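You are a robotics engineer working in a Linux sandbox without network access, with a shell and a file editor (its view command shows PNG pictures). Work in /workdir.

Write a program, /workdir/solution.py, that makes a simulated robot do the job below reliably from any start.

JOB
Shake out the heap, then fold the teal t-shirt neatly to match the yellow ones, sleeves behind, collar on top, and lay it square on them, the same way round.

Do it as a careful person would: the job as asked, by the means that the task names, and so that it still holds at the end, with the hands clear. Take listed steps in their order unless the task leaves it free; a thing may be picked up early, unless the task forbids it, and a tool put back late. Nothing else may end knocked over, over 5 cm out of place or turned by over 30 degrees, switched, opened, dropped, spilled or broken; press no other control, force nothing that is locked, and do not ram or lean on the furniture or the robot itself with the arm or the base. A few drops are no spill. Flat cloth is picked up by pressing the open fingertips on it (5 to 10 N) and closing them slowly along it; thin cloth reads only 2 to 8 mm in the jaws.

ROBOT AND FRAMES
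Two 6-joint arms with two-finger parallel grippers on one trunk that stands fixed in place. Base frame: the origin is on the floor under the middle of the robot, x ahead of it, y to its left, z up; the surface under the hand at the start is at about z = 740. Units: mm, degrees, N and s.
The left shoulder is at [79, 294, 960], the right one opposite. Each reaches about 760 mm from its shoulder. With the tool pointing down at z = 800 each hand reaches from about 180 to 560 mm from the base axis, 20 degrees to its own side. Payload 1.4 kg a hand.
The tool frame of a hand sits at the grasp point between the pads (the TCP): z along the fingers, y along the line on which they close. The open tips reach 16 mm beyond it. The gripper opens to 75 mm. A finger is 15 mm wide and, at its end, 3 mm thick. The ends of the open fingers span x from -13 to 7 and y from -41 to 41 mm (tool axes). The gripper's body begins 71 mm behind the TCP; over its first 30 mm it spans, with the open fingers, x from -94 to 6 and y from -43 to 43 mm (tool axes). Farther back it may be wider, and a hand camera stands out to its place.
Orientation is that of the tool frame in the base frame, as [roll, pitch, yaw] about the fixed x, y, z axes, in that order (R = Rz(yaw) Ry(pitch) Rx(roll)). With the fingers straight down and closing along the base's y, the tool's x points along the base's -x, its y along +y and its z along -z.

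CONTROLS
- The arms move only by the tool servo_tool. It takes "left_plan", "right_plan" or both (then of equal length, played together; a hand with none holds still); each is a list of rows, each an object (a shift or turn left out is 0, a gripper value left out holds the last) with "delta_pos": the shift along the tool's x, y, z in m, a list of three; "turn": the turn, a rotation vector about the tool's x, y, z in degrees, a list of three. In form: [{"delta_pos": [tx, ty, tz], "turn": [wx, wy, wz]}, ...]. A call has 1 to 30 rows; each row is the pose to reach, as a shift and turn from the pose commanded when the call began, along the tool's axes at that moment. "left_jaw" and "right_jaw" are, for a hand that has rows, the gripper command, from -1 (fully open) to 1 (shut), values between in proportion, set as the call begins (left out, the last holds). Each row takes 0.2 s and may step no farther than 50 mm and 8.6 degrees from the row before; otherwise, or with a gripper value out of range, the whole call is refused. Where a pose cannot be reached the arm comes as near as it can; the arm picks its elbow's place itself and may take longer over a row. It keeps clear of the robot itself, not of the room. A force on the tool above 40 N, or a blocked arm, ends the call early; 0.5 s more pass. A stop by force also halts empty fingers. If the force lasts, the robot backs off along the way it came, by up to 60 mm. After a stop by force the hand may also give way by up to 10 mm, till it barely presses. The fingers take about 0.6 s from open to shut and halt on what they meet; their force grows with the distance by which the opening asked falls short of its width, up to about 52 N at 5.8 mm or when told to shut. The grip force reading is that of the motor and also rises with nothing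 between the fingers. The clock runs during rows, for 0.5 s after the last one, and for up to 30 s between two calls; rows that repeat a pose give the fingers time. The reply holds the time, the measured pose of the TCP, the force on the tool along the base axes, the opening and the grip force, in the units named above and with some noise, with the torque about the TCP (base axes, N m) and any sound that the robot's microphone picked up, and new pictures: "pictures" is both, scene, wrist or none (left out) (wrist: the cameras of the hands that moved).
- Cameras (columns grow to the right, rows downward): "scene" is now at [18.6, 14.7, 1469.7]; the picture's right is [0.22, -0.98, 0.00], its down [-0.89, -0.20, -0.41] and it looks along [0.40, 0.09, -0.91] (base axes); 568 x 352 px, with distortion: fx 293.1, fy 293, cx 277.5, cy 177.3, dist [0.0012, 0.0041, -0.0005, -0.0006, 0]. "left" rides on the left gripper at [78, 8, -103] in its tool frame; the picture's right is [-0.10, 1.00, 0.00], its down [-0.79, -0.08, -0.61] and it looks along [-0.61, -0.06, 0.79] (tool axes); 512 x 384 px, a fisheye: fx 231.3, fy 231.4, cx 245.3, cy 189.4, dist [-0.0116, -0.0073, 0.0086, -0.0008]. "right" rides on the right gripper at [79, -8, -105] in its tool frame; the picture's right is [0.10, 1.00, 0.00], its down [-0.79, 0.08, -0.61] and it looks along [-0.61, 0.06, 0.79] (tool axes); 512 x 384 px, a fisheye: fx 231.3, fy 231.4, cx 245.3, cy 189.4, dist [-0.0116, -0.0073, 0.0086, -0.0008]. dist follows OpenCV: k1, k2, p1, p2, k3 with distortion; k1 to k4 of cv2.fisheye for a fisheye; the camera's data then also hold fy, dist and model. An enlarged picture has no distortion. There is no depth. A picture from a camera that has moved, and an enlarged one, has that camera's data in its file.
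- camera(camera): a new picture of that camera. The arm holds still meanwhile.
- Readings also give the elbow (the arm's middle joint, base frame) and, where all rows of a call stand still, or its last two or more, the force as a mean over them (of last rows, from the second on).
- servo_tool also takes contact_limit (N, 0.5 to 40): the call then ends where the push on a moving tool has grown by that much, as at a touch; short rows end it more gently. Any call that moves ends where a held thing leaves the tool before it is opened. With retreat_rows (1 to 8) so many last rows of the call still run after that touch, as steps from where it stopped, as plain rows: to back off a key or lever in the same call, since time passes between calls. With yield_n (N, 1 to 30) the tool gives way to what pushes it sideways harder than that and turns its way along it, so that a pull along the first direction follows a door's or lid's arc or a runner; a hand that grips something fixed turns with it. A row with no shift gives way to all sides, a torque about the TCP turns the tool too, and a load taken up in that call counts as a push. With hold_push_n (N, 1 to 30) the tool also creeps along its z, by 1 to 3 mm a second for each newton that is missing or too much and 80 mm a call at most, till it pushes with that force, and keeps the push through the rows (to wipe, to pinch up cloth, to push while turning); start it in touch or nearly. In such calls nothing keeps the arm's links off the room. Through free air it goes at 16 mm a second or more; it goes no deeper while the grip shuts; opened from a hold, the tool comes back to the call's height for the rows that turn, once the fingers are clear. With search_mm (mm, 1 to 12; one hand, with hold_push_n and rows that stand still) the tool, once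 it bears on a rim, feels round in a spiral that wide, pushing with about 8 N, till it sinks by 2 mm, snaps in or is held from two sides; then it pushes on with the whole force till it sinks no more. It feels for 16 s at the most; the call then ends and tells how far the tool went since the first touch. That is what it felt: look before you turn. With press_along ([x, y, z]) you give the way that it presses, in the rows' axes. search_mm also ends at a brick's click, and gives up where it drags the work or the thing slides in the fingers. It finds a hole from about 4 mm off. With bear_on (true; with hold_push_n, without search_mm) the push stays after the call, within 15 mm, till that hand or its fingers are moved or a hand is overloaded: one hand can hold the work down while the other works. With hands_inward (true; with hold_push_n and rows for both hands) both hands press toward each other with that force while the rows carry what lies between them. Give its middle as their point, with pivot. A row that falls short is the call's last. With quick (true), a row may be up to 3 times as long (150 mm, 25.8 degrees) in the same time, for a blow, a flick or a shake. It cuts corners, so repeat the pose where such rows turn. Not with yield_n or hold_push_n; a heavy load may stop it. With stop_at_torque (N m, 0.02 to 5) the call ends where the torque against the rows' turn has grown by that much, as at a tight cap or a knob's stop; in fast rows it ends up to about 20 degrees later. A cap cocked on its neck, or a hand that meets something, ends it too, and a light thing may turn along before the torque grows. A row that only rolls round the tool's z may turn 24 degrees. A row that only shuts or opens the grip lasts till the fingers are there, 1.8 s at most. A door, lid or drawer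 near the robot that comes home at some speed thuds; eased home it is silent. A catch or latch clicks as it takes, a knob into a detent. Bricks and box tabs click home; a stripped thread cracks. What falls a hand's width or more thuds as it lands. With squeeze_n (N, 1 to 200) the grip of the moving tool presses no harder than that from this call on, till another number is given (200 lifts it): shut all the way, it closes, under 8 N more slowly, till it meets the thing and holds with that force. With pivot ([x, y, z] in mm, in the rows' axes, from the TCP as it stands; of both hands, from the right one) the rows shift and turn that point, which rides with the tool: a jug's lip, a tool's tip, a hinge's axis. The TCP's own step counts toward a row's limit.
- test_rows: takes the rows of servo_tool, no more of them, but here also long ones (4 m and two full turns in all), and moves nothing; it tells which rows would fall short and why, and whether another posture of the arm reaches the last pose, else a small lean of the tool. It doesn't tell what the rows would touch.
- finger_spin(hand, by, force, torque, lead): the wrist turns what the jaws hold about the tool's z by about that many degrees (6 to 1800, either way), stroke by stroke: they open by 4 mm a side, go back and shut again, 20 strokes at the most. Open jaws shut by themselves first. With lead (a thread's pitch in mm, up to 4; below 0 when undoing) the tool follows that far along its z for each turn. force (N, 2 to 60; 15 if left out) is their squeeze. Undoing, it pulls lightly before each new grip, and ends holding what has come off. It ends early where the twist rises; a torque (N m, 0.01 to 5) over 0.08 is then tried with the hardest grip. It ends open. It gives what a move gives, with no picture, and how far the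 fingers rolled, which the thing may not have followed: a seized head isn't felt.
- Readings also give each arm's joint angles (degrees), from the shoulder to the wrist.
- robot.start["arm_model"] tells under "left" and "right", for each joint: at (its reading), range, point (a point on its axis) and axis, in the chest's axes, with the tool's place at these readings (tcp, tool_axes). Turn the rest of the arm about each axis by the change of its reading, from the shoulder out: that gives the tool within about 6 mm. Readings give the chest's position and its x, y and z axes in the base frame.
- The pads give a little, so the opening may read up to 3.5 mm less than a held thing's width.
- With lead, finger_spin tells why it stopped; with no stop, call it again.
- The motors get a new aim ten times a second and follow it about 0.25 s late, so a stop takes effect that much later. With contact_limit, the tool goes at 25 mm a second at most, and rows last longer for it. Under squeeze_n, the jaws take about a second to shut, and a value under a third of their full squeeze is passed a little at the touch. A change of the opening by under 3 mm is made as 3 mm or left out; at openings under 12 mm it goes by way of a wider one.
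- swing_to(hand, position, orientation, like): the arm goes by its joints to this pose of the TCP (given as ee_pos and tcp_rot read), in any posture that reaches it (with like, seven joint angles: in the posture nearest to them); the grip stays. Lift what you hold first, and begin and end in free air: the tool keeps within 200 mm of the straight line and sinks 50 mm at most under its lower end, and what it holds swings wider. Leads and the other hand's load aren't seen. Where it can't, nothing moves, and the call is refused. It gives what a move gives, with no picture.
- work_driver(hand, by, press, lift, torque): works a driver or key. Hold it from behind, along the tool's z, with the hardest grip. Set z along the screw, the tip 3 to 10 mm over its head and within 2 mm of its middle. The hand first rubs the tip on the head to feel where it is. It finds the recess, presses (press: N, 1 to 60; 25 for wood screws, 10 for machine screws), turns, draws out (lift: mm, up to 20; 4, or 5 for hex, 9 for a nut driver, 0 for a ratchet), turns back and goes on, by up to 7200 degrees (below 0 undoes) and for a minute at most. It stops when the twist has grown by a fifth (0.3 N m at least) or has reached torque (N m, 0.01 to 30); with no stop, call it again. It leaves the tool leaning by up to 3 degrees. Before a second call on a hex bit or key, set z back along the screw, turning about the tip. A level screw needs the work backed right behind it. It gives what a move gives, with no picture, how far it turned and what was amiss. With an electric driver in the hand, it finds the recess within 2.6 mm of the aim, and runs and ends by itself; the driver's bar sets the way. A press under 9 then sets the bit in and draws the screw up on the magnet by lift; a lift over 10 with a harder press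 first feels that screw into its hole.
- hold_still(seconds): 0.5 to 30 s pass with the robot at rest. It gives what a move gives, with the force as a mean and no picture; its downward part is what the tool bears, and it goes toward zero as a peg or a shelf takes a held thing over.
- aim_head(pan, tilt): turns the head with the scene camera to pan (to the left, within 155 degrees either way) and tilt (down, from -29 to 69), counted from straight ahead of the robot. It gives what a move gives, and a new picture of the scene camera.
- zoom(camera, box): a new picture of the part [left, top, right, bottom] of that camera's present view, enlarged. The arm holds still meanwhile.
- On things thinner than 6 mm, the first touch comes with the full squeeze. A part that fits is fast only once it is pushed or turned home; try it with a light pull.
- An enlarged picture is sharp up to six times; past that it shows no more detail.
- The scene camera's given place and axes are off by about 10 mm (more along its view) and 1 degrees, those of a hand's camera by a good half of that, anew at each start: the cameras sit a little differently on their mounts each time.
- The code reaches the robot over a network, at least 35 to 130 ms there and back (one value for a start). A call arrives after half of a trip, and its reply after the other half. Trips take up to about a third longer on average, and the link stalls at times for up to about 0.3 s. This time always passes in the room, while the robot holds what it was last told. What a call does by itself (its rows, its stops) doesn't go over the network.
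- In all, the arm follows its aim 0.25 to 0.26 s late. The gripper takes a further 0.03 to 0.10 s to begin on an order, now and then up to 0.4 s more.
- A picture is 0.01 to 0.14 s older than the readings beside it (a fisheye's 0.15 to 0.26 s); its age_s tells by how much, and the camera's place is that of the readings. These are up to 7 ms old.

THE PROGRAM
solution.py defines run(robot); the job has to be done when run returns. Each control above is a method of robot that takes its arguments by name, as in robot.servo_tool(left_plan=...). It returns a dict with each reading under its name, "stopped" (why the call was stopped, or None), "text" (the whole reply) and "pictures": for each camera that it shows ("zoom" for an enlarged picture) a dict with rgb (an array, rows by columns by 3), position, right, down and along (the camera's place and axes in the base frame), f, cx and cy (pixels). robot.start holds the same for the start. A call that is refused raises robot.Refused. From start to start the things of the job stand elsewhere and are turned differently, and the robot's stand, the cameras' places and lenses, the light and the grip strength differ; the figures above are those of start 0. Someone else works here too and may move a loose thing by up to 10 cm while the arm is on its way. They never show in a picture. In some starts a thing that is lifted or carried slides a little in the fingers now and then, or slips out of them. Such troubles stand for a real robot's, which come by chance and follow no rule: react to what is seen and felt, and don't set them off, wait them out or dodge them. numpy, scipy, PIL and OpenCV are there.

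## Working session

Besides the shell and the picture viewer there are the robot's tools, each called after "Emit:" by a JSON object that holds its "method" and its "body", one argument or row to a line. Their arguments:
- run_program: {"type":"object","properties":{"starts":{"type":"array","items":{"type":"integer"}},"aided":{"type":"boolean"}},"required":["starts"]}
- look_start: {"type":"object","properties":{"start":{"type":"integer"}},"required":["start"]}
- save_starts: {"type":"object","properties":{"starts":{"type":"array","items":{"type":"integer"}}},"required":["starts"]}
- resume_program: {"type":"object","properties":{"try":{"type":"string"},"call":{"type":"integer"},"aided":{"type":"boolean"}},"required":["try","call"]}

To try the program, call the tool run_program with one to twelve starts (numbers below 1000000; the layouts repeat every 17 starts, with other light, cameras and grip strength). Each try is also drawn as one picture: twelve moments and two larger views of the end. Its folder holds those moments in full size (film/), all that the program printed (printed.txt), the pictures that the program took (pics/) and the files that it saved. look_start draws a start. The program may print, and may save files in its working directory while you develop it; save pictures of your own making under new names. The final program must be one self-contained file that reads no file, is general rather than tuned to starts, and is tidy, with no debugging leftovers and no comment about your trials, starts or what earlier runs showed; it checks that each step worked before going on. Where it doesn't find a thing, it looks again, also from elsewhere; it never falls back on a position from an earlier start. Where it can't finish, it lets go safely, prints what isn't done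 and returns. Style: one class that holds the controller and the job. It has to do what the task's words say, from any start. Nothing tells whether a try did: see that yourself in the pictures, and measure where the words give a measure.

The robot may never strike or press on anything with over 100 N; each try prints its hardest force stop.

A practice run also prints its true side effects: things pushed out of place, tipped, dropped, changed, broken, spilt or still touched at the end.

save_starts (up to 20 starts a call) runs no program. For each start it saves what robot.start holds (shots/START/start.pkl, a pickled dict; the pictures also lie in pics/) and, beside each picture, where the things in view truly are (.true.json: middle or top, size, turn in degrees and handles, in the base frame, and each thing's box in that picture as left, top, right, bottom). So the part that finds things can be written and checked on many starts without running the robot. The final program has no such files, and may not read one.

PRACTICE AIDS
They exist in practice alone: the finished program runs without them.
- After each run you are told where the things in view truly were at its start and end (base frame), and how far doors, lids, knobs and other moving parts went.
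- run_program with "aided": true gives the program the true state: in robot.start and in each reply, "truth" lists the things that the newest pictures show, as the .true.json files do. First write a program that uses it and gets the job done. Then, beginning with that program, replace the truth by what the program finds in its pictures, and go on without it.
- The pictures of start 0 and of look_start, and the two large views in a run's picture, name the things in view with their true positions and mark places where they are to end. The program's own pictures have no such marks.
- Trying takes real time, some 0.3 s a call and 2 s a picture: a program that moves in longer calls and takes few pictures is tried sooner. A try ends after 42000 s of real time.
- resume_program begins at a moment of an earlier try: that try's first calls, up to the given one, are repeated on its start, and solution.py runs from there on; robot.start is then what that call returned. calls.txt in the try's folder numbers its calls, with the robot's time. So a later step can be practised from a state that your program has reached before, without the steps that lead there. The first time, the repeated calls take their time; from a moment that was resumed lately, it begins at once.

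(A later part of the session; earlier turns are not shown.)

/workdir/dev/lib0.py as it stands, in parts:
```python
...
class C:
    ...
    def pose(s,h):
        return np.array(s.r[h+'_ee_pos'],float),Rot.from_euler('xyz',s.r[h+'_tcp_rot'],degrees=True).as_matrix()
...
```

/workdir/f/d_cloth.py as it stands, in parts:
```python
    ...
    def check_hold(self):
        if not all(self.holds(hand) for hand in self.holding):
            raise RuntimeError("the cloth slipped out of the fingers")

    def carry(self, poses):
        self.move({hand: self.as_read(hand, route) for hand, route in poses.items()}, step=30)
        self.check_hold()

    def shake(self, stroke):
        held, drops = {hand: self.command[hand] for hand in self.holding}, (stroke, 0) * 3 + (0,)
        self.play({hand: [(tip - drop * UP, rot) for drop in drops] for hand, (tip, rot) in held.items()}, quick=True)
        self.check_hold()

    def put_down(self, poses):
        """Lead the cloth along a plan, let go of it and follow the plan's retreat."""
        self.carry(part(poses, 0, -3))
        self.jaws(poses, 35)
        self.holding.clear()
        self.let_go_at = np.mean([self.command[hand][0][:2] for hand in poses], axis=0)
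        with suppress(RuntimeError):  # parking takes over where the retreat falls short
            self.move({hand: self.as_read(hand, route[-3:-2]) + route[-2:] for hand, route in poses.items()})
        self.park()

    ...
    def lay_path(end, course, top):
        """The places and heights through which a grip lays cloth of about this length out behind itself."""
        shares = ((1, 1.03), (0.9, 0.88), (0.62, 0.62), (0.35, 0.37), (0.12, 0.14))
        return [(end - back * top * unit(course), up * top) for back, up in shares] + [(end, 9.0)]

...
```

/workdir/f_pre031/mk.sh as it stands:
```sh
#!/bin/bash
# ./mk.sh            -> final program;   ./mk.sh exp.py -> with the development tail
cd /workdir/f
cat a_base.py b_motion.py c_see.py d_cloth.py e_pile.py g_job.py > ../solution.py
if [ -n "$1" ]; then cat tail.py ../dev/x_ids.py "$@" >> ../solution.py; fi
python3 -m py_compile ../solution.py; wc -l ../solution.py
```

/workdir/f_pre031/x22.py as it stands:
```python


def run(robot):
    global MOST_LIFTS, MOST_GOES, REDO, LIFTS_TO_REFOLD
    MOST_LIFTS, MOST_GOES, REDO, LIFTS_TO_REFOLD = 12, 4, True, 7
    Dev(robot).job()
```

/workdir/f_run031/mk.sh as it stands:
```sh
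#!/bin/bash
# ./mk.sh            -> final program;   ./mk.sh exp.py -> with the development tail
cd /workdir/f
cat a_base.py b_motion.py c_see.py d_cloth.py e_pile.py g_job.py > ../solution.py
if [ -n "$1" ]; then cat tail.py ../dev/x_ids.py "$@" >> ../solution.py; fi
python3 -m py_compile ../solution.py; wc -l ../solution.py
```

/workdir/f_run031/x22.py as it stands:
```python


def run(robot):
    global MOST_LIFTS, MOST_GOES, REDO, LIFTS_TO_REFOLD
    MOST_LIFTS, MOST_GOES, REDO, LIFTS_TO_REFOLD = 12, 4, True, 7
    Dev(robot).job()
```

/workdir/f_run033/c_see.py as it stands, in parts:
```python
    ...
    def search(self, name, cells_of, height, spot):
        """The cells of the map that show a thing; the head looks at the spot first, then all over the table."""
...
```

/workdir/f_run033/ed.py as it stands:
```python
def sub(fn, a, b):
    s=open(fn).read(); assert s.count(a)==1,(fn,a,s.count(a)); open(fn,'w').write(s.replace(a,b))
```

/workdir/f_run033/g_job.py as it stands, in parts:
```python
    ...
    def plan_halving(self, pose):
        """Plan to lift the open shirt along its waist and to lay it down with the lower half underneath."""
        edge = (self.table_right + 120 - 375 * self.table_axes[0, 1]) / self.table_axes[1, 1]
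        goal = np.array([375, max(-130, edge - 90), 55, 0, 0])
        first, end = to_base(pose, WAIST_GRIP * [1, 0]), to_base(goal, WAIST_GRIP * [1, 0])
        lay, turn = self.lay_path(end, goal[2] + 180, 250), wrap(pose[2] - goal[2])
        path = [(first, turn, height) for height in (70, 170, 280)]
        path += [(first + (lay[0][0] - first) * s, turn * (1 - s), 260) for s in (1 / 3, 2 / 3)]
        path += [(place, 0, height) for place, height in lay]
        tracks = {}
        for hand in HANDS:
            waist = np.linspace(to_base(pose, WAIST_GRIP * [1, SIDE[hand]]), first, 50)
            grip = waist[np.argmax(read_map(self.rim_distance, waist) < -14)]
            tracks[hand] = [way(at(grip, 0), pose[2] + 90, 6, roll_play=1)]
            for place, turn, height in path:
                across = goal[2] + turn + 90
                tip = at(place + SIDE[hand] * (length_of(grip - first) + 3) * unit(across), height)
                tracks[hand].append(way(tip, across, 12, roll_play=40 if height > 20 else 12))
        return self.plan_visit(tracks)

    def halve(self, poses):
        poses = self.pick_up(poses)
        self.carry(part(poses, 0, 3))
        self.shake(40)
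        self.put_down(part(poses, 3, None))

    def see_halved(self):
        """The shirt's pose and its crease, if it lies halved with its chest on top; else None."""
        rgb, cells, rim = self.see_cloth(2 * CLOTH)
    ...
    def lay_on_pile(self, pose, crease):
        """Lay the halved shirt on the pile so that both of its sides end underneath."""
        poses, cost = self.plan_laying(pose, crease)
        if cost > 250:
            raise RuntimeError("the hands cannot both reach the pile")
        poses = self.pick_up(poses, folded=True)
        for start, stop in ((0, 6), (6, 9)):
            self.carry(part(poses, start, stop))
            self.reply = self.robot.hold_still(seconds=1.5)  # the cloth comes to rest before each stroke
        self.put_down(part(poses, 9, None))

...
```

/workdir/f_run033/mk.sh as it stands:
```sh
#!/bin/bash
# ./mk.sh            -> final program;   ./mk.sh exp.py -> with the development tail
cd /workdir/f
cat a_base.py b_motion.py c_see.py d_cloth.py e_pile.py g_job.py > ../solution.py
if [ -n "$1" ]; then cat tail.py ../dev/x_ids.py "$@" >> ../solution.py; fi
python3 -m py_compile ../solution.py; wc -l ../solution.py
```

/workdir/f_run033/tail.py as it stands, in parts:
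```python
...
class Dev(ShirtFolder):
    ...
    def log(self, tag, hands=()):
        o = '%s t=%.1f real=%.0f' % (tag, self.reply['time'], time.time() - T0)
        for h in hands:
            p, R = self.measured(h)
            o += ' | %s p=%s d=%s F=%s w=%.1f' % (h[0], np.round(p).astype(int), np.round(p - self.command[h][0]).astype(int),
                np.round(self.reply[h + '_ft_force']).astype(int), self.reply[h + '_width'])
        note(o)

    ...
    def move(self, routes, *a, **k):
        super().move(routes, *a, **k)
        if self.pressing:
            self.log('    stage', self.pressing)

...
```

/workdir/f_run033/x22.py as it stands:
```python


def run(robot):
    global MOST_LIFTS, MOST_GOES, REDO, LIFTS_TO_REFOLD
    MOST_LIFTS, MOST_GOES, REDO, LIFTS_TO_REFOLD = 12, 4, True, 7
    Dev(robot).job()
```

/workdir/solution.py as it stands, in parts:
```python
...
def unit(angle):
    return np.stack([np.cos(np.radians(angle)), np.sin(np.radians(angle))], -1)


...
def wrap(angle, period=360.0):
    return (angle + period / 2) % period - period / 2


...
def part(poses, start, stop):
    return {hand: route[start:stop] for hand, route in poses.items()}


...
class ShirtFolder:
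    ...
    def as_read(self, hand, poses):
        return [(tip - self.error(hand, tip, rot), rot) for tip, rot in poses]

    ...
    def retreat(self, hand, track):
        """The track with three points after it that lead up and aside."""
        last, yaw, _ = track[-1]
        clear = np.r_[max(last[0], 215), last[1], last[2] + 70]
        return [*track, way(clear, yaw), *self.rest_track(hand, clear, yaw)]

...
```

Emit:
{"method": "run_program", "body": {
  "starts": [2256,2273,2290,2307,2257,2251,2245,2247,2259,2246,2249,2255],
  "aided": true
}}

```text
start 2256: the program ran to its end; ended at 174 s after 67 calls; force stops 0; side effects: tee is still touched; picture: runs/034_start2256/film.png
truly, at the start (base frame, mm): teal t-shirt middle [465.0, 142.0, 742.0], its own corners (two of the hem, then the upper outer ends) [[199.0, 245.0, 742.0], [282.0, -77.0, 742.0], [639.0, -74.0, 743.0], [513.0, 414.0, 743.0]], the middle of its top edge [661.0, 192.0, 742.0], 100% lying open; folded yellow t-shirt middle [307.0, 538.0, 771.0], turned -44.0 degrees; folded yellow t-shirt middle [311.0, 545.0, 750.0], turned -47.0 degrees
truly, at the end (base frame, mm): teal t-shirt middle [459.0, 144.0, 909.0], its own corners (two of the hem, then the upper outer ends) [[422.0, 297.0, 803.0], [504.0, -5.0, 800.0], [483.0, -28.0, 860.0], [436.0, 338.0, 876.0]], the middle of its top edge [471.0, 151.0, 802.0], 13% lying open; folded yellow t-shirt middle [307.0, 538.0, 771.0], turned -44.0 degrees; folded yellow t-shirt middle [311.0, 545.0, 750.0], turned -47.0 degrees

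start 2273: the program ran to its end; ended at 175 s after 67 calls; force stops 0; side effects: tee is still touched; picture: runs/034_start2273/film.png
truly, at the start (base frame, mm): teal t-shirt middle [465.0, 142.0, 742.0], its own corners (two of the hem, then the upper outer ends) [[199.0, 245.0, 742.0], [282.0, -77.0, 742.0], [639.0, -74.0, 743.0], [513.0, 414.0, 743.0]], the middle of its top edge [661.0, 192.0, 742.0], 100% lying open; folded yellow t-shirt middle [307.0, 538.0, 771.0], turned -44.0 degrees; folded yellow t-shirt middle [311.0, 545.0, 750.0], turned -47.0 degrees
truly, at the end (base frame, mm): teal t-shirt middle [463.0, 148.0, 909.0], its own corners (two of the hem, then the upper outer ends) [[413.0, 298.0, 806.0], [476.0, -2.0, 813.0], [497.0, -20.0, 870.0], [406.0, 314.0, 864.0]], the middle of its top edge [480.0, 149.0, 797.0], 16% lying open; folded yellow t-shirt middle [307.0, 538.0, 771.0], turned -44.0 degrees; folded yellow t-shirt middle [311.0, 545.0, 750.0], turned -47.0 degrees

start 2290: the program ran to its end; ended at 172 s after 67 calls; force stops 0; side effects: tee is still touched; picture: runs/034_start2290/film.png
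truly, at the start (base frame, mm): teal t-shirt middle [465.0, 142.0, 742.0], its own corners (two of the hem, then the upper outer ends) [[199.0, 245.0, 742.0], [282.0, -77.0, 742.0], [639.0, -74.0, 743.0], [513.0, 414.0, 743.0]], the middle of its top edge [661.0, 192.0, 742.0], 100% lying open; folded yellow t-shirt middle [307.0, 538.0, 771.0], turned -44.0 degrees; folded yellow t-shirt middle [311.0, 545.0, 750.0], turned -47.0 degrees
truly, at the end (base frame, mm): teal t-shirt middle [457.0, 148.0, 904.0], its own corners (two of the hem, then the upper outer ends) [[415.0, 305.0, 805.0], [464.0, 3.0, 800.0], [491.0, -22.0, 857.0], [407.0, 314.0, 867.0]], the middle of its top edge [473.0, 153.0, 790.0], 16% lying open; folded yellow t-shirt middle [307.0, 538.0, 771.0], turned -44.0 degrees; folded yellow t-shirt middle [311.0, 545.0, 750.0], turned -47.0 degrees

start 2307: the program ran to its end; ended at 171 s after 67 calls; force stops 0; side effects: tee is still touched; picture: runs/034_start2307/film.png
truly, at the start (base frame, mm): teal t-shirt middle [465.0, 142.0, 742.0], its own corners (two of the hem, then the upper outer ends) [[199.0, 245.0, 742.0], [282.0, -77.0, 742.0], [639.0, -74.0, 743.0], [513.0, 414.0, 743.0]], the middle of its top edge [661.0, 192.0, 742.0], 100% lying open; folded yellow t-shirt middle [307.0, 538.0, 771.0], turned -44.0 degrees; folded yellow t-shirt middle [311.0, 545.0, 750.0], turned -47.0 degrees
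truly, at the end (base frame, mm): teal t-shirt middle [463.0, 136.0, 911.0], its own corners (two of the hem, then the upper outer ends) [[398.0, 283.0, 808.0], [451.0, -14.0, 821.0], [511.0, -38.0, 871.0], [419.0, 313.0, 869.0]], the middle of its top edge [481.0, 139.0, 797.0], 16% lying open; folded yellow t-shirt middle [307.0, 538.0, 771.0], turned -44.0 degrees; folded yellow t-shirt middle [311.0, 545.0, 750.0], turned -47.0 degrees

start 2257: the program ran to its end; ended at 172 s after 67 calls; force stops 0; side effects: tee is still touched; picture: runs/034_start2257/film.png
truly, at the start (base frame, mm): teal t-shirt middle [432.0, 109.0, 742.0], its own corners (two of the hem, then the upper outer ends) [[181.0, 243.0, 742.0], [224.0, -87.0, 742.0], [579.0, -127.0, 743.0], [513.0, 374.0, 743.0]], the middle of its top edge [633.0, 135.0, 742.0], 100% lying open; folded yellow t-shirt middle [245.0, 500.0, 771.0], turned -70.0 degrees; folded yellow t-shirt middle [253.0, 514.0, 750.0], turned -73.0 degrees
truly, at the end (base frame, mm): teal t-shirt middle [424.0, 114.0, 913.0], its own corners (two of the hem, then the upper outer ends) [[406.0, 271.0, 812.0], [420.0, -30.0, 812.0], [429.0, -59.0, 871.0], [389.0, 280.0, 873.0]], the middle of its top edge [437.0, 116.0, 802.0], 16% lying open; folded yellow t-shirt middle [245.0, 500.0, 771.0], turned -70.0 degrees; folded yellow t-shirt middle [253.0, 514.0, 750.0], turned -73.0 degrees

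start 2251: the program ran to its end; ended at 178 s after 67 calls; force stops 0; side effects: tee is still touched; picture: runs/034_start2251/film.png
truly, at the start (base frame, mm): teal t-shirt middle [480.0, 156.0, 742.0], its own corners (two of the hem, then the upper outer ends) [[244.0, 317.0, 742.0], [252.0, -16.0, 742.0], [600.0, -93.0, 743.0], [588.0, 411.0, 743.0]], the middle of its top edge [682.0, 161.0, 742.0], 100% lying open; folded yellow t-shirt middle [379.0, 601.0, 771.0], turned -85.0 degrees; folded yellow t-shirt middle [389.0, 606.0, 750.0], turned -87.0 degrees
truly, at the end (base frame, mm): teal t-shirt middle [465.0, 157.0, 918.0], its own corners (two of the hem, then the upper outer ends) [[474.0, 318.0, 818.0], [443.0, 14.0, 817.0], [447.0, -16.0, 868.0], [449.0, 332.0, 878.0]], the middle of its top edge [478.0, 161.0, 808.0], 13% lying open; folded yellow t-shirt middle [379.0, 601.0, 771.0], turned -85.0 degrees; folded yellow t-shirt middle [389.0, 606.0, 750.0], turned -87.0 degrees

start 2245: the program ran to its end; ended at 182 s after 75 calls; force stops 0; side effects: tee is still touched; picture: runs/034_start2245/film.png
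truly, at the start (base frame, mm): teal t-shirt middle [412.0, 133.0, 742.0], its own corners (two of the hem, then the upper outer ends) [[165.0, 276.0, 742.0], [197.0, -55.0, 742.0], [550.0, -108.0, 743.0], [502.0, 395.0, 743.0]], the middle of its top edge [614.0, 152.0, 742.0], 100% lying open; folded yellow t-shirt middle [306.0, 492.0, 771.0], turned -72.0 degrees; folded yellow t-shirt middle [315.0, 505.0, 750.0], turned -75.0 degrees
truly, at the end (base frame, mm): teal t-shirt middle [405.0, 148.0, 928.0], its own corners (two of the hem, then the upper outer ends) [[393.0, 309.0, 825.0], [391.0, 1.0, 814.0], [414.0, -46.0, 874.0], [419.0, 320.0, 890.0]], the middle of its top edge [412.0, 163.0, 823.0], 14% lying open; folded yellow t-shirt middle [306.0, 492.0, 771.0], turned -72.0 degrees; folded yellow t-shirt middle [315.0, 505.0, 750.0], turned -75.0 degrees

start 2247: the program ran to its end; ended at 172 s after 65 calls; force stops 0; side effects: tee is still touched; picture: runs/034_start2247/film.png
truly, at the start (base frame, mm): teal t-shirt middle [427.0, 3.0, 742.0], its own corners (two of the hem, then the upper outer ends) [[237.0, 215.0, 742.0], [165.0, -110.0, 742.0], [485.0, -269.0, 743.0], [594.0, 224.0, 743.0]], the middle of its top edge [625.0, -41.0, 742.0], 100% lying open; folded yellow t-shirt middle [530.0, 452.0, 771.0], turned -88.0 degrees; folded yellow t-shirt middle [542.0, 461.0, 750.0], turned -91.0 degrees
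truly, at the end (base frame, mm): teal t-shirt middle [419.0, 6.0, 921.0], its own corners (two of the hem, then the upper outer ends) [[466.0, 169.0, 822.0], [371.0, -130.0, 804.0], [362.0, -163.0, 887.0], [441.0, 174.0, 880.0]], the middle of its top edge [427.0, -2.0, 816.0], 15% lying open; folded yellow t-shirt middle [530.0, 452.0, 771.0], turned -88.0 degrees; folded yellow t-shirt middle [542.0, 461.0, 750.0], turned -91.0 degrees

start 2259: the program ran to its end; ended at 170 s after 65 calls; force stops 0; side effects: tee is still touched; picture: runs/034_start2259/film.png
truly, at the start (base frame, mm): teal t-shirt middle [464.0, 23.0, 742.0], its own corners (two of the hem, then the upper outer ends) [[255.0, 217.0, 742.0], [213.0, -113.0, 742.0], [545.0, -242.0, 743.0], [610.0, 258.0, 743.0]], the middle of its top edge [665.0, -3.0, 742.0], 100% lying open; folded yellow t-shirt middle [525.0, 418.0, 771.0], turned -89.0 degrees; folded yellow t-shirt middle [537.0, 425.0, 750.0], turned -91.0 degrees
truly, at the end (base frame, mm): teal t-shirt middle [452.0, 23.0, 915.0], its own corners (two of the hem, then the upper outer ends) [[485.0, 180.0, 803.0], [396.0, -109.0, 814.0], [406.0, -149.0, 896.0], [459.0, 194.0, 867.0]], the middle of its top edge [459.0, 11.0, 809.0], 15% lying open; folded yellow t-shirt middle [525.0, 418.0, 771.0], turned -89.0 degrees; folded yellow t-shirt middle [537.0, 425.0, 750.0], turned -91.0 degrees
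truly, parts that move: blender speed dial turns from 0 (shut) to 120 (open) degrees: 0 at the start, 0 to 0 on the way, 0 at the end

start 2246: the program ran to its end; ended at 173 s after 65 calls; force stops 0; side effects: tee is still touched; picture: runs/034_start2246/film.png
truly, at the start (base frame, mm): teal t-shirt middle [449.0, -44.0, 742.0], its own corners (two of the hem, then the upper outer ends) [[263.0, 172.0, 742.0], [184.0, -151.0, 742.0], [500.0, -317.0, 743.0], [620.0, 173.0, 743.0]], the middle of its top edge [646.0, -93.0, 742.0], 100% lying open; folded yellow t-shirt middle [455.0, 437.0, 771.0], turned -103.0 degrees; folded yellow t-shirt middle [466.0, 438.0, 750.0], turned -106.0 degrees
truly, at the end (base frame, mm): teal t-shirt middle [438.0, -38.0, 923.0], its own corners (two of the hem, then the upper outer ends) [[476.0, 118.0, 817.0], [389.0, -177.0, 817.0], [371.0, -215.0, 893.0], [470.0, 131.0, 877.0]], the middle of its top edge [446.0, -46.0, 815.0], 14% lying open; folded yellow t-shirt middle [455.0, 437.0, 771.0], turned -103.0 degrees; folded yellow t-shirt middle [466.0, 438.0, 750.0], turned -106.0 degrees

start 2249: the program ran to its end; ended at 174 s after 67 calls; force stops 0; side effects: tee is still touched; picture: runs/034_start2249/film.png
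truly, at the start (base frame, mm): teal t-shirt middle [427.0, 78.0, 742.0], its own corners (two of the hem, then the upper outer ends) [[221.0, 275.0, 742.0], [174.0, -54.0, 742.0], [505.0, -188.0, 743.0], [575.0, 312.0, 743.0]], the middle of its top edge [628.0, 50.0, 742.0], 100% lying open; folded yellow t-shirt middle [433.0, 500.0, 771.0], turned -110.0 degrees; folded yellow t-shirt middle [443.0, 500.0, 750.0], turned -113.0 degrees
truly, at the end (base frame, mm): teal t-shirt middle [415.0, 83.0, 913.0], its own corners (two of the hem, then the upper outer ends) [[446.0, 240.0, 810.0], [383.0, -61.0, 808.0], [360.0, -92.0, 877.0], [423.0, 258.0, 874.0]], the middle of its top edge [425.0, 80.0, 803.0], 14% lying open; folded yellow t-shirt middle [433.0, 500.0, 771.0], turned -110.0 degrees; folded yellow t-shirt middle [443.0, 500.0, 750.0], turned -113.0 degrees
truly, parts that move: blender speed dial turns from 0 (shut) to 120 (open) degrees: 0 at the start, 0 to 0 on the way, 0 at the end

start 2255: the program ran to its end; ended at 185 s after 75 calls; force stops 0; side effects: tee is still touched; picture: runs/034_start2255/film.png
truly, at the start (base frame, mm): teal t-shirt middle [415.0, 19.0, 742.0], its own corners (two of the hem, then the upper outer ends) [[170.0, 164.0, 742.0], [199.0, -168.0, 742.0], [552.0, -222.0, 743.0], [507.0, 280.0, 743.0]], the middle of its top edge [617.0, 37.0, 742.0], 100% lying open; folded yellow t-shirt middle [408.0, 465.0, 771.0], turned -105.0 degrees; folded yellow t-shirt middle [417.0, 466.0, 750.0], turned -108.0 degrees
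truly, at the end (base frame, mm): teal t-shirt middle [408.0, 35.0, 917.0], its own corners (two of the hem, then the upper outer ends) [[384.0, 175.0, 792.0], [383.0, -112.0, 822.0], [397.0, -148.0, 874.0], [379.0, 201.0, 891.0]], the middle of its top edge [420.0, 43.0, 815.0], 16% lying open; folded yellow t-shirt middle [408.0, 465.0, 771.0], turned -105.0 degrees; folded yellow t-shirt middle [417.0, 466.0, 750.0], turned -108.0 degrees
truly, parts that move: blender speed dial turns from 0 (shut) to 120 (open) degrees: 0 at the start, 0 to 0 on the way, 0 at the end
```

```bash
cd /workdir; cat > dev/var.py <<'EOF'
import re,glob,sys
import numpy as np
D={}
for fn in sorted(f for r in sys.argv[1:] for f in glob.glob(f'runs/{r}_start*/log.txt')):
    s=int(fn[14:-8])
    for l in open(fn):
        if l.startswith('VAR'):
            n=l.split()[1]
            c=np.array(eval(re.search(r'\[\[.*?\]\]',l)[0]))
            neck=np.array(re.search(r'\]\] \[(.*?)\]',l)[1].split(),float)
            D.setdefault(n,[]).append((s%17,s,*c.ravel(),*neck))
np.set_printoptions(suppress=True,linewidth=220,precision=0)
for n in sorted(D):
    a=np.array(sorted(D[n]))
    print(n,'lay  ',' '.join('%4d'%v for v in a[:,0]))
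    for k,t in ((2,'hemL'),(4,'hemR'),(3,'vL'),(5,'vR'),(6,'slvR'),(8,'slvL'),(10,'neck')):
        print('  %5s'%t,' '.join('%4d'%v for v in a[:,k]),'| %.0f %.0f'%(a[:,k].mean(),a[:,k].std()))
EOF
python3 dev/var.py 034
```

```text
A lay      1    1    2    2    3    3    5    5    7    7   11   11   12   12   12   12   12   12   12   12   13   13   15   15
   hemL  165  182  183  193  180  194  196  200  170  178  205  208  171  197  150  191  182  192  161  177  190  191  175  196 | 184 14
   hemR  183  168  189  178  195  186  170  174  155  156  162  163  185  194  142  191  180  183  134  142  200  174  188  176 | 174 18
     vL  180  162  166  148  171  164  144  144  169  160  155  165  163  155  162  164  156  159  152  161  165  152  167  148 | 160 9
     vR -146 -131 -158 -156 -147 -158 -146 -157 -139 -130 -121 -136 -150 -151 -147 -145 -148 -136 -152 -148 -158 -137 -155 -129 | -145 10
   slvR  104  108   96   96   84   70  102   95   93  105  105   99  119  122   94  115  107  120  108  129  105  119   75   96 | 103 14
   slvL  121  138  103  115  109  101  109  100   91  103   89   96  128  132   91  117  110  115  134  139  100  103   96  113 | 111 15
   neck  196  198  204  207  205  201  214  211  203  206  201  199  208  210  206  218  215  222  205  210  212  214  202  205 | 207 6
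B lay      1    1    2    2    3    3    5    5    7    7   11   11   12   12   12   12   12   12   12   12   13   13   15   15
   hemL  176  182  188  191  181  189  194  196  177  179  204  206  197  201  167  170  189  200  171  175  185  186  188  192 | 187 11
   hemR  190  166  198  191  198  200  173  174  154  153  153  153  194  198  185  176  191  198  149  147  179  164  177  179 | 177 18
     vL  178  167  160  150  173  168  145  145  161  163  156  153  156  165  170  171  154  164  152  162  162  159  165  151 | 160 8
     vR -146 -131 -158 -153 -145 -150 -145 -147 -130 -139 -111 -117 -151 -152 -146 -150 -135 -138 -154 -148 -157 -128 -149 -132 | -142 12
   slvR  109  113  106   96   86   77  101  100  103   90  102  105  121  117  117  102  127  107  120  133  108  122   95  101 | 107 13
   slvL  117  137  108  114  109  104  109  104  102   97   91   93  130  126  116  103  116  109  138  140  100  104  109  114 | 112 13
   neck  197  198  206  207  204  204  214  213  205  204  202  201  211  211  220  215  221  215  207  212  211  215  208  207 | 209 6
C lay      1    1    2    2    3    3    5    5    7    7   11   11   12   12   12   12   12   12   12   12   13   13   15   15
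   hemL  181  183  187  193  182  191  197  198  176  181  203  206  197  202  169  181  193  197  172  173  187  191  197  197 | 189 10
   hemR  174  190  194  197  199  206  177  168  162  155  163  162  194  198  188  192  195  191  155  154  169  194  184  182 | 181 16
     vL  165  164  147  159  172  165  143  144  163  162  148  158  154  164  170  173  166  152  151  160  156  157  148  153 | 158 8
     vR -129 -147 -151 -160 -145 -147 -146 -148 -140 -132 -126 -130 -150 -153 -145 -149 -138 -138 -157 -151 -134 -149 -133 -141 | -143 9
   slvR  113  111  102   96   88   82  102  101  107  100  108  101  120  116  120  107  105  141  120  129  121  117  101   89 | 108 13
   slvL  135  140  114  110  109  105  109  109  104  100   88   87  131  133  112  106  115  117  136  139  104  101  112  112 | 114 15
   neck  196  197  206  206  205  205  213  214  205  205  201  200  210  211  219  213  218  223  209  212  214  214  204  205 | 209 7
D lay      1    1    2    2    3    3    5    5    7    7   11   11   12   12   12   12   12   12   12   12   13   13   15   15
   hemL  166  173  162  170  170  179  191  193  176  182  194  197  189  190  165  178  176  186  150  153  171  180  185  189 | 178 12
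   hemR  168  159  184  189  185  189  168  167  142  141  160  161  197  195  185  192  192  190  141  153  181  153  187  180 | 173 18
     vL  164  167  164  153  159  159  143  145  153  151  149  156  168  158  172  171  174  164  148  156  153  155  160  160 | 158 8
     vR -119 -124 -150 -139 -139 -141 -144 -145 -149 -124 -124 -127 -149 -149 -140 -145 -129 -132 -149 -148 -141 -117 -134 -131 | -137 10
   slvR  108  114   98   97   84   77   99  101   98   95   94  103  121  120  116  112  112  137  115  124  117  120  101  101 | 107 13
   slvL  131  133   97  104  105  102  110  106  105  100   86   87  133  124  112  113  110  118  132  139   99  104  112  108 | 111 14
   neck  187  194  200  198  199  202  212  211  195  196  196  195  209  208  219  213  215  221  208  210  211  214  203  203 | 205 9
E lay      1    1    2    2    3    3    5    5    7    7   11   11   12   12   12   12   12   12   12   12   13   13   15   15
   hemL  168  172  169  183  184  185  191  192  174  178  203  205  191  194  168  184  183  192  172  179  189  189  177  191 | 184 10
   hemR  164  164  190  182  193  197  173  171  153  161  158  164  197  199  187  192  195  190  154  152  169  157  162  189 | 176 16
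     vL  168  166  164  150  165  164  141  140  161  161  151  155  156  151  172  169  167  154  160  161  149  160  155  151 | 158 8
     vR -128 -125 -153 -149 -149 -148 -145 -152 -128 -141 -118 -127 -150 -150 -141 -143 -134 -134 -150 -148 -137 -126 -123 -144 | -139 11
   slvR  108  112   94   94   85   72   98   99  103  102  103  103  118  115  115  113  116  126  124  118  121  121   97  100 | 107 13
   slvL  132  130   89  112  112  108  107  108  102  105   87   91  115  125  109  112  111  117  138  136  104  111   91  111 | 111 14
   neck  190  190  197  200  201  201  208  209  203  201  199  201  207  209  217  214  218  222  209  210  212  211  196  201 | 205 8
```

```bash
cd /workdir/f; cat > p19.py <<'EOF'
from ed import sub
sub('g_job.py', '''        lay, turn = self.lay_path(end, goal[2] + 180, 250), wrap(pose[2] - goal[2])
''', '''        lay = [(end + back * unit(goal[2]), np.clip(back, 9, 245)) for back in (250, 216, 150, 88, 31, 0)]
        turn = wrap(pose[2] - goal[2])
''')
sub('g_job.py', '''        self.shake(40)
        self.put_down(part(poses, 3, None))
''', '''        self.shake(40)
        self.carry(part(poses, 3, 6))
        self.let_settle()
        self.put_down(part(poses, 6, None), step=46)
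''')
sub('g_job.py', '''            self.reply = self.robot.hold_still(seconds=1.5)  # the cloth comes to rest before each stroke
''', '''            self.let_settle()
''')
sub('d_cloth.py', '''    def carry(self, poses):
        self.move({hand: self.as_read(hand, route) for hand, route in poses.items()}, step=30)
        self.check_hold()
''', '''    def carry(self, poses, step=30):
        self.move({hand: self.as_read(hand, route) for hand, route in poses.items()}, step)
        self.check_hold()

    def let_settle(self):
        """Let the hanging cloth stop swinging before a stroke."""
        self.reply = self.robot.hold_still(seconds=1.5)
        self.check_hold()
''')
sub('d_cloth.py', '''    def put_down(self, poses):
        """Lead the cloth along a plan, let go of it and follow the plan's retreat."""
        self.carry(part(poses, 0, -3))
''', '''    def put_down(self, poses, step=30):
        """Lead the cloth along a plan, let go of it and follow the plan's retreat."""
        self.carry(part(poses, 0, -3), step)
''')
sub('tail.py', '''    def carry(self, poses):
        super().carry(poses)
''', '''    def carry(self, poses, step=30):
        super().carry(poses, step)
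''')
EOF
python3 p19.py; ./mk.sh; cd ..; awk 'length>120{print FILENAME": "FNR": "length}' solution.py; python3 -m pyflakes solution.py 2>&1 | head; python3 - <<'EOF'
import ast,re,collections
s=open('/workdir/solution.py').read()
t=ast.parse(s)
names=set()
for n in ast.walk(t):
    if isinstance(n,(ast.FunctionDef,ast.ClassDef)): names.add(n.name)
    if isinstance(n,ast.Attribute) and isinstance(n.ctx,ast.Store): names.add(n.attr)
for n in t.body:
    if isinstance(n,ast.Assign):
        for m in ast.walk(n):
            if isinstance(m,ast.Name) and isinstance(m.ctx,ast.Store): names.add(m.id)
print([n for n in names if len(re.findall(r'\b'+n+r'\b',s))<2])
# unused locals
for f in ast.walk(t):
    if isinstance(f,ast.FunctionDef):
        st={m.id for m in ast.walk(f) if isinstance(m,ast.Name) and isinstance(m.ctx,ast.Store)}|{a.arg for a in f.args.args}
        ld={m.id for m in ast.walk(f) if isinstance(m,ast.Name) and isinstance(m.ctx,ast.Load)}
        if st-ld-{'_'}: print(f.name,st-ld)
print(len(s))
EOF
```

```text
1476 ../solution.py
python3.13: No module named pyflakes
['run', '__init__']
81188
```

```bash
cd /workdir/f; ./mk.sh x22.py; cp -r /workdir/f /workdir/f_run035
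```

```text
1689 ../solution.py
```

Emit:
{"method": "run_program", "body": {
  "starts": [2324,2341,2358,2319,2313,2316,2320,2322,2326,2317,2323,2318],
  "aided": true
}}

```text
start 2324: the program ran to its end; ended at 605 s after 286 calls; force stops 0; side effects: none; picture: runs/035_start2324/film.png
truly, at the start (base frame, mm): teal t-shirt middle [465.0, 142.0, 742.0], its own corners (two of the hem, then the upper outer ends) [[199.0, 245.0, 742.0], [282.0, -77.0, 742.0], [639.0, -74.0, 743.0], [513.0, 414.0, 743.0]], the middle of its top edge [661.0, 192.0, 742.0], 100% lying open; folded yellow t-shirt middle [307.0, 538.0, 771.0], turned -44.0 degrees; folded yellow t-shirt middle [311.0, 545.0, 750.0], turned -47.0 degrees
truly, at the end (base frame, mm): teal t-shirt middle [371.0, 70.0, 743.0], its own corners (two of the hem, then the upper outer ends) [[499.0, 280.0, 744.0], [224.0, 290.0, 742.0], [197.0, -44.0, 681.0], [611.0, -14.0, 746.0]], the middle of its top edge [373.0, -122.0, 742.0], 88% lying open; folded yellow t-shirt middle [306.0, 533.0, 771.0], turned -41.0 degrees; folded yellow t-shirt middle [316.0, 534.0, 750.0], turned -44.0 degrees
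Not yet right: the t-shirt is off the pile's edges
Trouble: the t-shirt would not lie open
Not done: the t-shirt does not lie folded on the pile

start 2341: the program ran to its end; ended at 201 s after 108 calls; force stops 0; side effects: none; picture: runs/035_start2341/film.png
truly, at the start (base frame, mm): teal t-shirt middle [465.0, 142.0, 742.0], its own corners (two of the hem, then the upper outer ends) [[199.0, 245.0, 742.0], [282.0, -77.0, 742.0], [639.0, -74.0, 743.0], [513.0, 414.0, 743.0]], the middle of its top edge [661.0, 192.0, 742.0], 100% lying open; folded yellow t-shirt middle [307.0, 538.0, 771.0], turned -44.0 degrees; folded yellow t-shirt middle [311.0, 545.0, 750.0], turned -47.0 degrees
truly, at the end (base frame, mm): teal t-shirt middle [314.0, 527.0, 793.0], its own corners (two of the hem, then the upper outer ends) [[356.0, 619.0, 786.0], [392.0, 569.0, 783.0], [292.0, 564.0, 782.0], [340.0, 519.0, 786.0]], the middle of its top edge [402.0, 605.0, 784.0], 30% lying open; folded yellow t-shirt middle [327.0, 539.0, 771.0], turned -43.0 degrees; folded yellow t-shirt middle [333.0, 543.0, 750.0], turned -44.0 degrees
The t-shirt lies folded on the pile.

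start 2358: the program ran to its end; ended at 195 s after 110 calls; force stops 0; side effects: none; picture: runs/035_start2358/film.png
truly, at the start (base frame, mm): teal t-shirt middle [465.0, 142.0, 742.0], its own corners (two of the hem, then the upper outer ends) [[199.0, 245.0, 742.0], [282.0, -77.0, 742.0], [639.0, -74.0, 743.0], [513.0, 414.0, 743.0]], the middle of its top edge [661.0, 192.0, 742.0], 100% lying open; folded yellow t-shirt middle [307.0, 538.0, 771.0], turned -44.0 degrees; folded yellow t-shirt middle [311.0, 545.0, 750.0], turned -47.0 degrees
truly, at the end (base frame, mm): teal t-shirt middle [309.0, 515.0, 793.0], its own corners (two of the hem, then the upper outer ends) [[362.0, 624.0, 783.0], [389.0, 534.0, 783.0], [310.0, 547.0, 783.0], [348.0, 518.0, 787.0]], the middle of its top edge [390.0, 597.0, 788.0], 30% lying open; folded yellow t-shirt middle [314.0, 532.0, 771.0], turned -43.0 degrees; folded yellow t-shirt middle [322.0, 537.0, 750.0], turned -42.0 degrees
The t-shirt lies folded on the pile.

start 2319: the program ran to its end; ended at 207 s after 120 calls; force stops 0; side effects: none; picture: runs/035_start2319/film.png
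truly, at the start (base frame, mm): teal t-shirt middle [480.0, 156.0, 742.0], its own corners (two of the hem, then the upper outer ends) [[244.0, 317.0, 742.0], [252.0, -16.0, 742.0], [600.0, -93.0, 743.0], [588.0, 411.0, 743.0]], the middle of its top edge [682.0, 161.0, 742.0], 100% lying open; folded yellow t-shirt middle [379.0, 601.0, 771.0], turned -85.0 degrees; folded yellow t-shirt middle [389.0, 606.0, 750.0], turned -87.0 degrees
truly, at the end (base frame, mm): teal t-shirt middle [384.0, 601.0, 793.0], its own corners (two of the hem, then the upper outer ends) [[489.0, 647.0, 783.0], [455.0, 614.0, 783.0], [378.0, 647.0, 782.0], [390.0, 568.0, 793.0]], the middle of its top edge [499.0, 612.0, 785.0], 28% lying open; folded yellow t-shirt middle [397.0, 596.0, 771.0], turned -82.0 degrees; folded yellow t-shirt middle [409.0, 599.0, 750.0], turned -83.0 degrees; tea towel middle [-36.0, 743.0, 913.0], its own corners [[137.0, 640.0, 911.0], [135.0, 644.0, 913.0], [128.0, 643.0, 914.0], [124.0, 643.0, 916.0]], 27% lying open
truly, parts that move: blender speed dial turns from 0 (shut) to 120 (open) degrees: 0 at the start, 0 to 0 on the way, 0 at the end
The t-shirt lies folded on the pile.

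start 2313: the program ran to its end; ended at 191 s after 106 calls; force stops 0; side effects: none; picture: runs/035_start2313/film.png
truly, at the start (base frame, mm): teal t-shirt middle [412.0, 133.0, 742.0], its own corners (two of the hem, then the upper outer ends) [[165.0, 276.0, 742.0], [197.0, -55.0, 742.0], [550.0, -108.0, 743.0], [502.0, 395.0, 743.0]], the middle of its top edge [614.0, 152.0, 742.0], 100% lying open; folded yellow t-shirt middle [306.0, 492.0, 771.0], turned -72.0 degrees; folded yellow t-shirt middle [315.0, 505.0, 750.0], turned -75.0 degrees
truly, at the end (base frame, mm): teal t-shirt middle [307.0, 487.0, 793.0], its own corners (two of the hem, then the upper outer ends) [[387.0, 543.0, 783.0], [383.0, 506.0, 783.0], [281.0, 516.0, 783.0], [332.0, 476.0, 788.0]], the middle of its top edge [419.0, 519.0, 783.0], 30% lying open; folded yellow t-shirt middle [324.0, 489.0, 771.0], turned -70.0 degrees; folded yellow t-shirt middle [334.0, 497.0, 750.0], turned -71.0 degrees
The t-shirt lies folded on the pile.

start 2316: the program ran to its end; ended at 191 s after 105 calls; force stops 0; side effects: none; picture: runs/035_start2316/film.png
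truly, at the start (base frame, mm): teal t-shirt middle [468.0, 53.0, 742.0], its own corners (two of the hem, then the upper outer ends) [[232.0, 213.0, 742.0], [241.0, -119.0, 742.0], [590.0, -196.0, 743.0], [576.0, 308.0, 743.0]], the middle of its top edge [671.0, 59.0, 742.0], 100% lying open; folded yellow t-shirt middle [389.0, 464.0, 771.0], turned -82.0 degrees; folded yellow t-shirt middle [400.0, 473.0, 750.0], turned -85.0 degrees
truly, at the end (base frame, mm): teal t-shirt middle [387.0, 460.0, 793.0], its own corners (two of the hem, then the upper outer ends) [[470.0, 506.0, 783.0], [477.0, 431.0, 783.0], [421.0, 502.0, 783.0], [396.0, 433.0, 792.0]], the middle of its top edge [499.0, 469.0, 784.0], 29% lying open; folded yellow t-shirt middle [405.0, 458.0, 771.0], turned -80.0 degrees; folded yellow t-shirt middle [416.0, 466.0, 750.0], turned -81.0 degrees; tea towel middle [-16.0, 658.0, 913.0], its own corners [[156.0, 553.0, 911.0], [154.0, 557.0, 913.0], [147.0, 556.0, 914.0], [143.0, 556.0, 916.0]], 27% lying open; washing basket middle [444.0, 865.0, 782.0], turned -87.0 degrees
truly, parts that move: blender speed dial turns from 0 (shut) to 120 (open) degrees: 0 at the start, 0 to 0 on the way, 0 at the end
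The t-shirt lies folded on the pile.

start 2320: the program ran to its end; ended at 190 s after 107 calls; force stops 0; side effects: none; picture: runs/035_start2320/film.png
truly, at the start (base frame, mm): teal t-shirt middle [469.0, 25.0, 742.0], its own corners (two of the hem, then the upper outer ends) [[226.0, 174.0, 742.0], [250.0, -158.0, 742.0], [601.0, -218.0, 742.0], [565.0, 285.0, 743.0]], the middle of its top edge [671.0, 40.0, 742.0], 100% lying open; folded yellow t-shirt middle [420.0, 485.0, 771.0], turned -75.0 degrees; folded yellow t-shirt middle [430.0, 497.0, 750.0], turned -78.0 degrees
truly, at the end (base frame, mm): teal t-shirt middle [411.0, 475.0, 793.0], its own corners (two of the hem, then the upper outer ends) [[511.0, 541.0, 783.0], [466.0, 493.0, 783.0], [398.0, 519.0, 783.0], [442.0, 466.0, 790.0]], the middle of its top edge [522.0, 497.0, 783.0], 29% lying open; folded yellow t-shirt middle [418.0, 475.0, 771.0], turned -75.0 degrees; folded yellow t-shirt middle [428.0, 485.0, 750.0], turned -75.0 degrees; tea towel middle [-36.0, 629.0, 913.0], its own corners [[137.0, 526.0, 911.0], [135.0, 530.0, 913.0], [129.0, 529.0, 914.0], [124.0, 529.0, 916.0]], 27% lying open; washing basket middle [421.0, 842.0, 782.0], turned -86.0 degrees
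truly, parts that move: blender speed dial turns from 0 (shut) to 120 (open) degrees: 0 at the start, 0 to 0 on the way, 0 at the end
The t-shirt lies folded on the pile.

start 2322: the program ran to its end; ended at 187 s after 109 calls; force stops 0; side effects: none; picture: runs/035_start2322/film.png
truly, at the start (base frame, mm): teal t-shirt middle [436.0, -10.0, 742.0], its own corners (two of the hem, then the upper outer ends) [[247.0, 204.0, 742.0], [173.0, -121.0, 742.0], [491.0, -281.0, 743.0], [604.0, 211.0, 743.0]], the middle of its top edge [633.0, -55.0, 742.0], 100% lying open; folded yellow t-shirt middle [529.0, 467.0, 771.0], turned -120.0 degrees
truly, at the end (base frame, mm): teal t-shirt middle [520.0, 466.0, 793.0], its own corners (two of the hem, then the upper outer ends) [[667.0, 468.0, 775.0], [580.0, 462.0, 783.0], [518.0, 505.0, 789.0], [533.0, 445.0, 791.0]], the middle of its top edge [608.0, 395.0, 790.0], 29% lying open; tea towel middle [154.0, 720.0, 913.0], its own corners [[291.0, 571.0, 911.0], [290.0, 576.0, 913.0], [283.0, 576.0, 914.0], [279.0, 578.0, 916.0]], 27% lying open; folded yellow t-shirt middle [531.0, 454.0, 771.0], turned -120.0 degrees; folded yellow t-shirt middle [537.0, 449.0, 750.0], turned -118.0 degrees; blender speed dial middle [263.0, 920.0, 995.0], turned to 0.0 degrees (shut 0.0, open 120.0)
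truly, parts that move: blender speed dial turns from 0 (shut) to 120 (open) degrees: 0 at the start, 0 to 0 on the way, 0 at the end
The t-shirt lies folded on the pile.

start 2326: the program ran to its end; ended at 177 s after 100 calls; force stops 0; side effects: none; picture: runs/035_start2326/film.png
truly, at the start (base frame, mm): teal t-shirt middle [474.0, 26.0, 742.0], its own corners (two of the hem, then the upper outer ends) [[235.0, 183.0, 742.0], [249.0, -150.0, 742.0], [599.0, -221.0, 743.0], [578.0, 283.0, 743.0]], the middle of its top edge [676.0, 34.0, 742.0], 100% lying open; folded yellow t-shirt middle [429.0, 460.0, 771.0], turned -55.0 degrees; folded yellow t-shirt middle [434.0, 466.0, 750.0], turned -58.0 degrees
truly, at the end (base frame, mm): teal t-shirt middle [406.0, 444.0, 791.0], its own corners (two of the hem, then the upper outer ends) [[479.0, 538.0, 783.0], [464.0, 469.0, 783.0], [382.0, 474.0, 783.0], [435.0, 433.0, 790.0]], the middle of its top edge [509.0, 506.0, 784.0], 30% lying open; folded yellow t-shirt middle [426.0, 449.0, 771.0], turned -55.0 degrees; folded yellow t-shirt middle [433.0, 449.0, 750.0], turned -56.0 degrees; tea towel middle [-2.0, 636.0, 913.0], its own corners [[165.0, 523.0, 911.0], [163.0, 527.0, 913.0], [156.0, 526.0, 914.0], [152.0, 526.0, 916.0]], 27% lying open; washing basket middle [468.0, 821.0, 782.0], turned -90.0 degrees; blender speed dial middle [57.0, 855.0, 995.0], turned to 0.0 degrees (shut 0.0, open 120.0)
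truly, parts that move: blender speed dial turns from 0 (shut) to 120 (open) degrees: 0 at the start, 0 to 0 on the way, 0 at the end
The t-shirt lies folded on the pile.

start 2317: the program ran to its end; ended at 196 s after 114 calls; force stops 0; side effects: none; picture: runs/035_start2317/film.png
truly, at the start (base frame, mm): teal t-shirt middle [427.0, 78.0, 742.0], its own corners (two of the hem, then the upper outer ends) [[221.0, 275.0, 742.0], [174.0, -54.0, 742.0], [505.0, -188.0, 743.0], [575.0, 312.0, 743.0]], the middle of its top edge [628.0, 50.0, 742.0], 100% lying open; folded yellow t-shirt middle [433.0, 500.0, 771.0], turned -110.0 degrees; folded yellow t-shirt middle [443.0, 500.0, 750.0], turned -113.0 degrees
truly, at the end (base frame, mm): teal t-shirt middle [452.0, 483.0, 793.0], its own corners (two of the hem, then the upper outer ends) [[556.0, 480.0, 783.0], [522.0, 437.0, 783.0], [476.0, 517.0, 783.0], [451.0, 455.0, 795.0]], the middle of its top edge [564.0, 450.0, 787.0], 30% lying open; folded yellow t-shirt middle [459.0, 478.0, 771.0], turned -107.0 degrees; folded yellow t-shirt middle [467.0, 471.0, 750.0], turned -107.0 degrees; tea towel middle [23.0, 737.0, 913.0], its own corners [[181.0, 610.0, 911.0], [180.0, 615.0, 913.0], [173.0, 615.0, 914.0], [168.0, 615.0, 916.0]], 27% lying open
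truly, parts that move: blender speed dial turns from 0 (shut) to 120 (open) degrees: 0 at the start, 0 to 0 on the way, 0 at the end
The t-shirt lies folded on the pile.

start 2323: the program ran to its end; ended at 200 s after 110 calls; force stops 0; side effects: none; picture: runs/035_start2323/film.png
truly, at the start (base frame, mm): teal t-shirt middle [415.0, 19.0, 742.0], its own corners (two of the hem, then the upper outer ends) [[170.0, 164.0, 742.0], [199.0, -168.0, 742.0], [552.0, -222.0, 743.0], [507.0, 280.0, 743.0]], the middle of its top edge [617.0, 37.0, 742.0], 100% lying open; folded yellow t-shirt middle [408.0, 465.0, 771.0], turned -105.0 degrees; folded yellow t-shirt middle [417.0, 466.0, 750.0], turned -108.0 degrees
truly, at the end (base frame, mm): teal t-shirt middle [408.0, 451.0, 792.0], its own corners (two of the hem, then the upper outer ends) [[514.0, 451.0, 783.0], [484.0, 409.0, 783.0], [423.0, 485.0, 783.0], [408.0, 418.0, 787.0]], the middle of its top edge [521.0, 426.0, 786.0], 29% lying open; folded yellow t-shirt middle [415.0, 452.0, 771.0], turned -102.0 degrees; folded yellow t-shirt middle [424.0, 445.0, 750.0], turned -103.0 degrees; tea towel middle [-47.0, 623.0, 913.0], its own corners [[124.0, 515.0, 911.0], [122.0, 520.0, 913.0], [115.0, 518.0, 914.0], [110.0, 518.0, 916.0]], 27% lying open; washing basket middle [416.0, 823.0, 782.0], turned -88.0 degrees
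truly, parts that move: blender speed dial turns from 0 (shut) to 120 (open) degrees: 0 at the start, 0 to 0 on the way, 0 at the end
The t-shirt lies folded on the pile.

start 2318: the program ran to its end; ended at 112 s after 86 calls; force stops 0; side effects: tee pile was pushed out of place; tee pile was pushed out of place; picture: runs/035_start2318/film.png
truly, at the start (base frame, mm): teal t-shirt middle [467.0, -36.0, 742.0], its own corners (two of the hem, then the upper outer ends) [[263.0, 163.0, 742.0], [213.0, -166.0, 742.0], [542.0, -303.0, 743.0], [618.0, 196.0, 743.0]], the middle of its top edge [667.0, -67.0, 742.0], 100% lying open; folded yellow t-shirt middle [439.0, 417.0, 771.0], turned -98.0 degrees
truly, at the end (base frame, mm): teal t-shirt middle [442.0, -43.0, 747.0], its own corners (two of the hem, then the upper outer ends) [[379.0, 127.0, 742.0], [625.0, -58.0, 742.0], [590.0, -144.0, 741.0], [299.0, 59.0, 741.0]], the middle of its top edge [511.0, 51.0, 744.0], 54% lying open; tea towel middle [123.0, 665.0, 913.0], its own corners [[264.0, 520.0, 911.0], [263.0, 525.0, 913.0], [256.0, 526.0, 914.0], [252.0, 527.0, 916.0]], 27% lying open; folded yellow t-shirt middle [450.0, 361.0, 750.0], turned -94.0 degrees; folded yellow t-shirt middle [446.0, 270.0, 771.0], turned -84.0 degrees; blender speed dial middle [225.0, 868.0, 995.0], turned to 0.0 degrees (shut 0.0, open 120.0)
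truly, parts that move: blender speed dial turns from 0 (shut) to 120 (open) degrees: 0 at the start, 0 to 0 on the way, 0 at the end
Trouble: the yellow pile was not seen clearly
Not yet right: the t-shirt does not lie folded on the pile
Trouble: the yellow pile was not seen clearly
Not yet right: the t-shirt does not lie folded on the pile
Trouble: the yellow pile was not seen clearly
Not yet right: the t-shirt does not lie folded on the pile
Trouble: the yellow pile was not seen clearly
Not yet right: the t-shirt does not lie folded on the pile
Not done: the t-shirt does not lie folded on the pile
```

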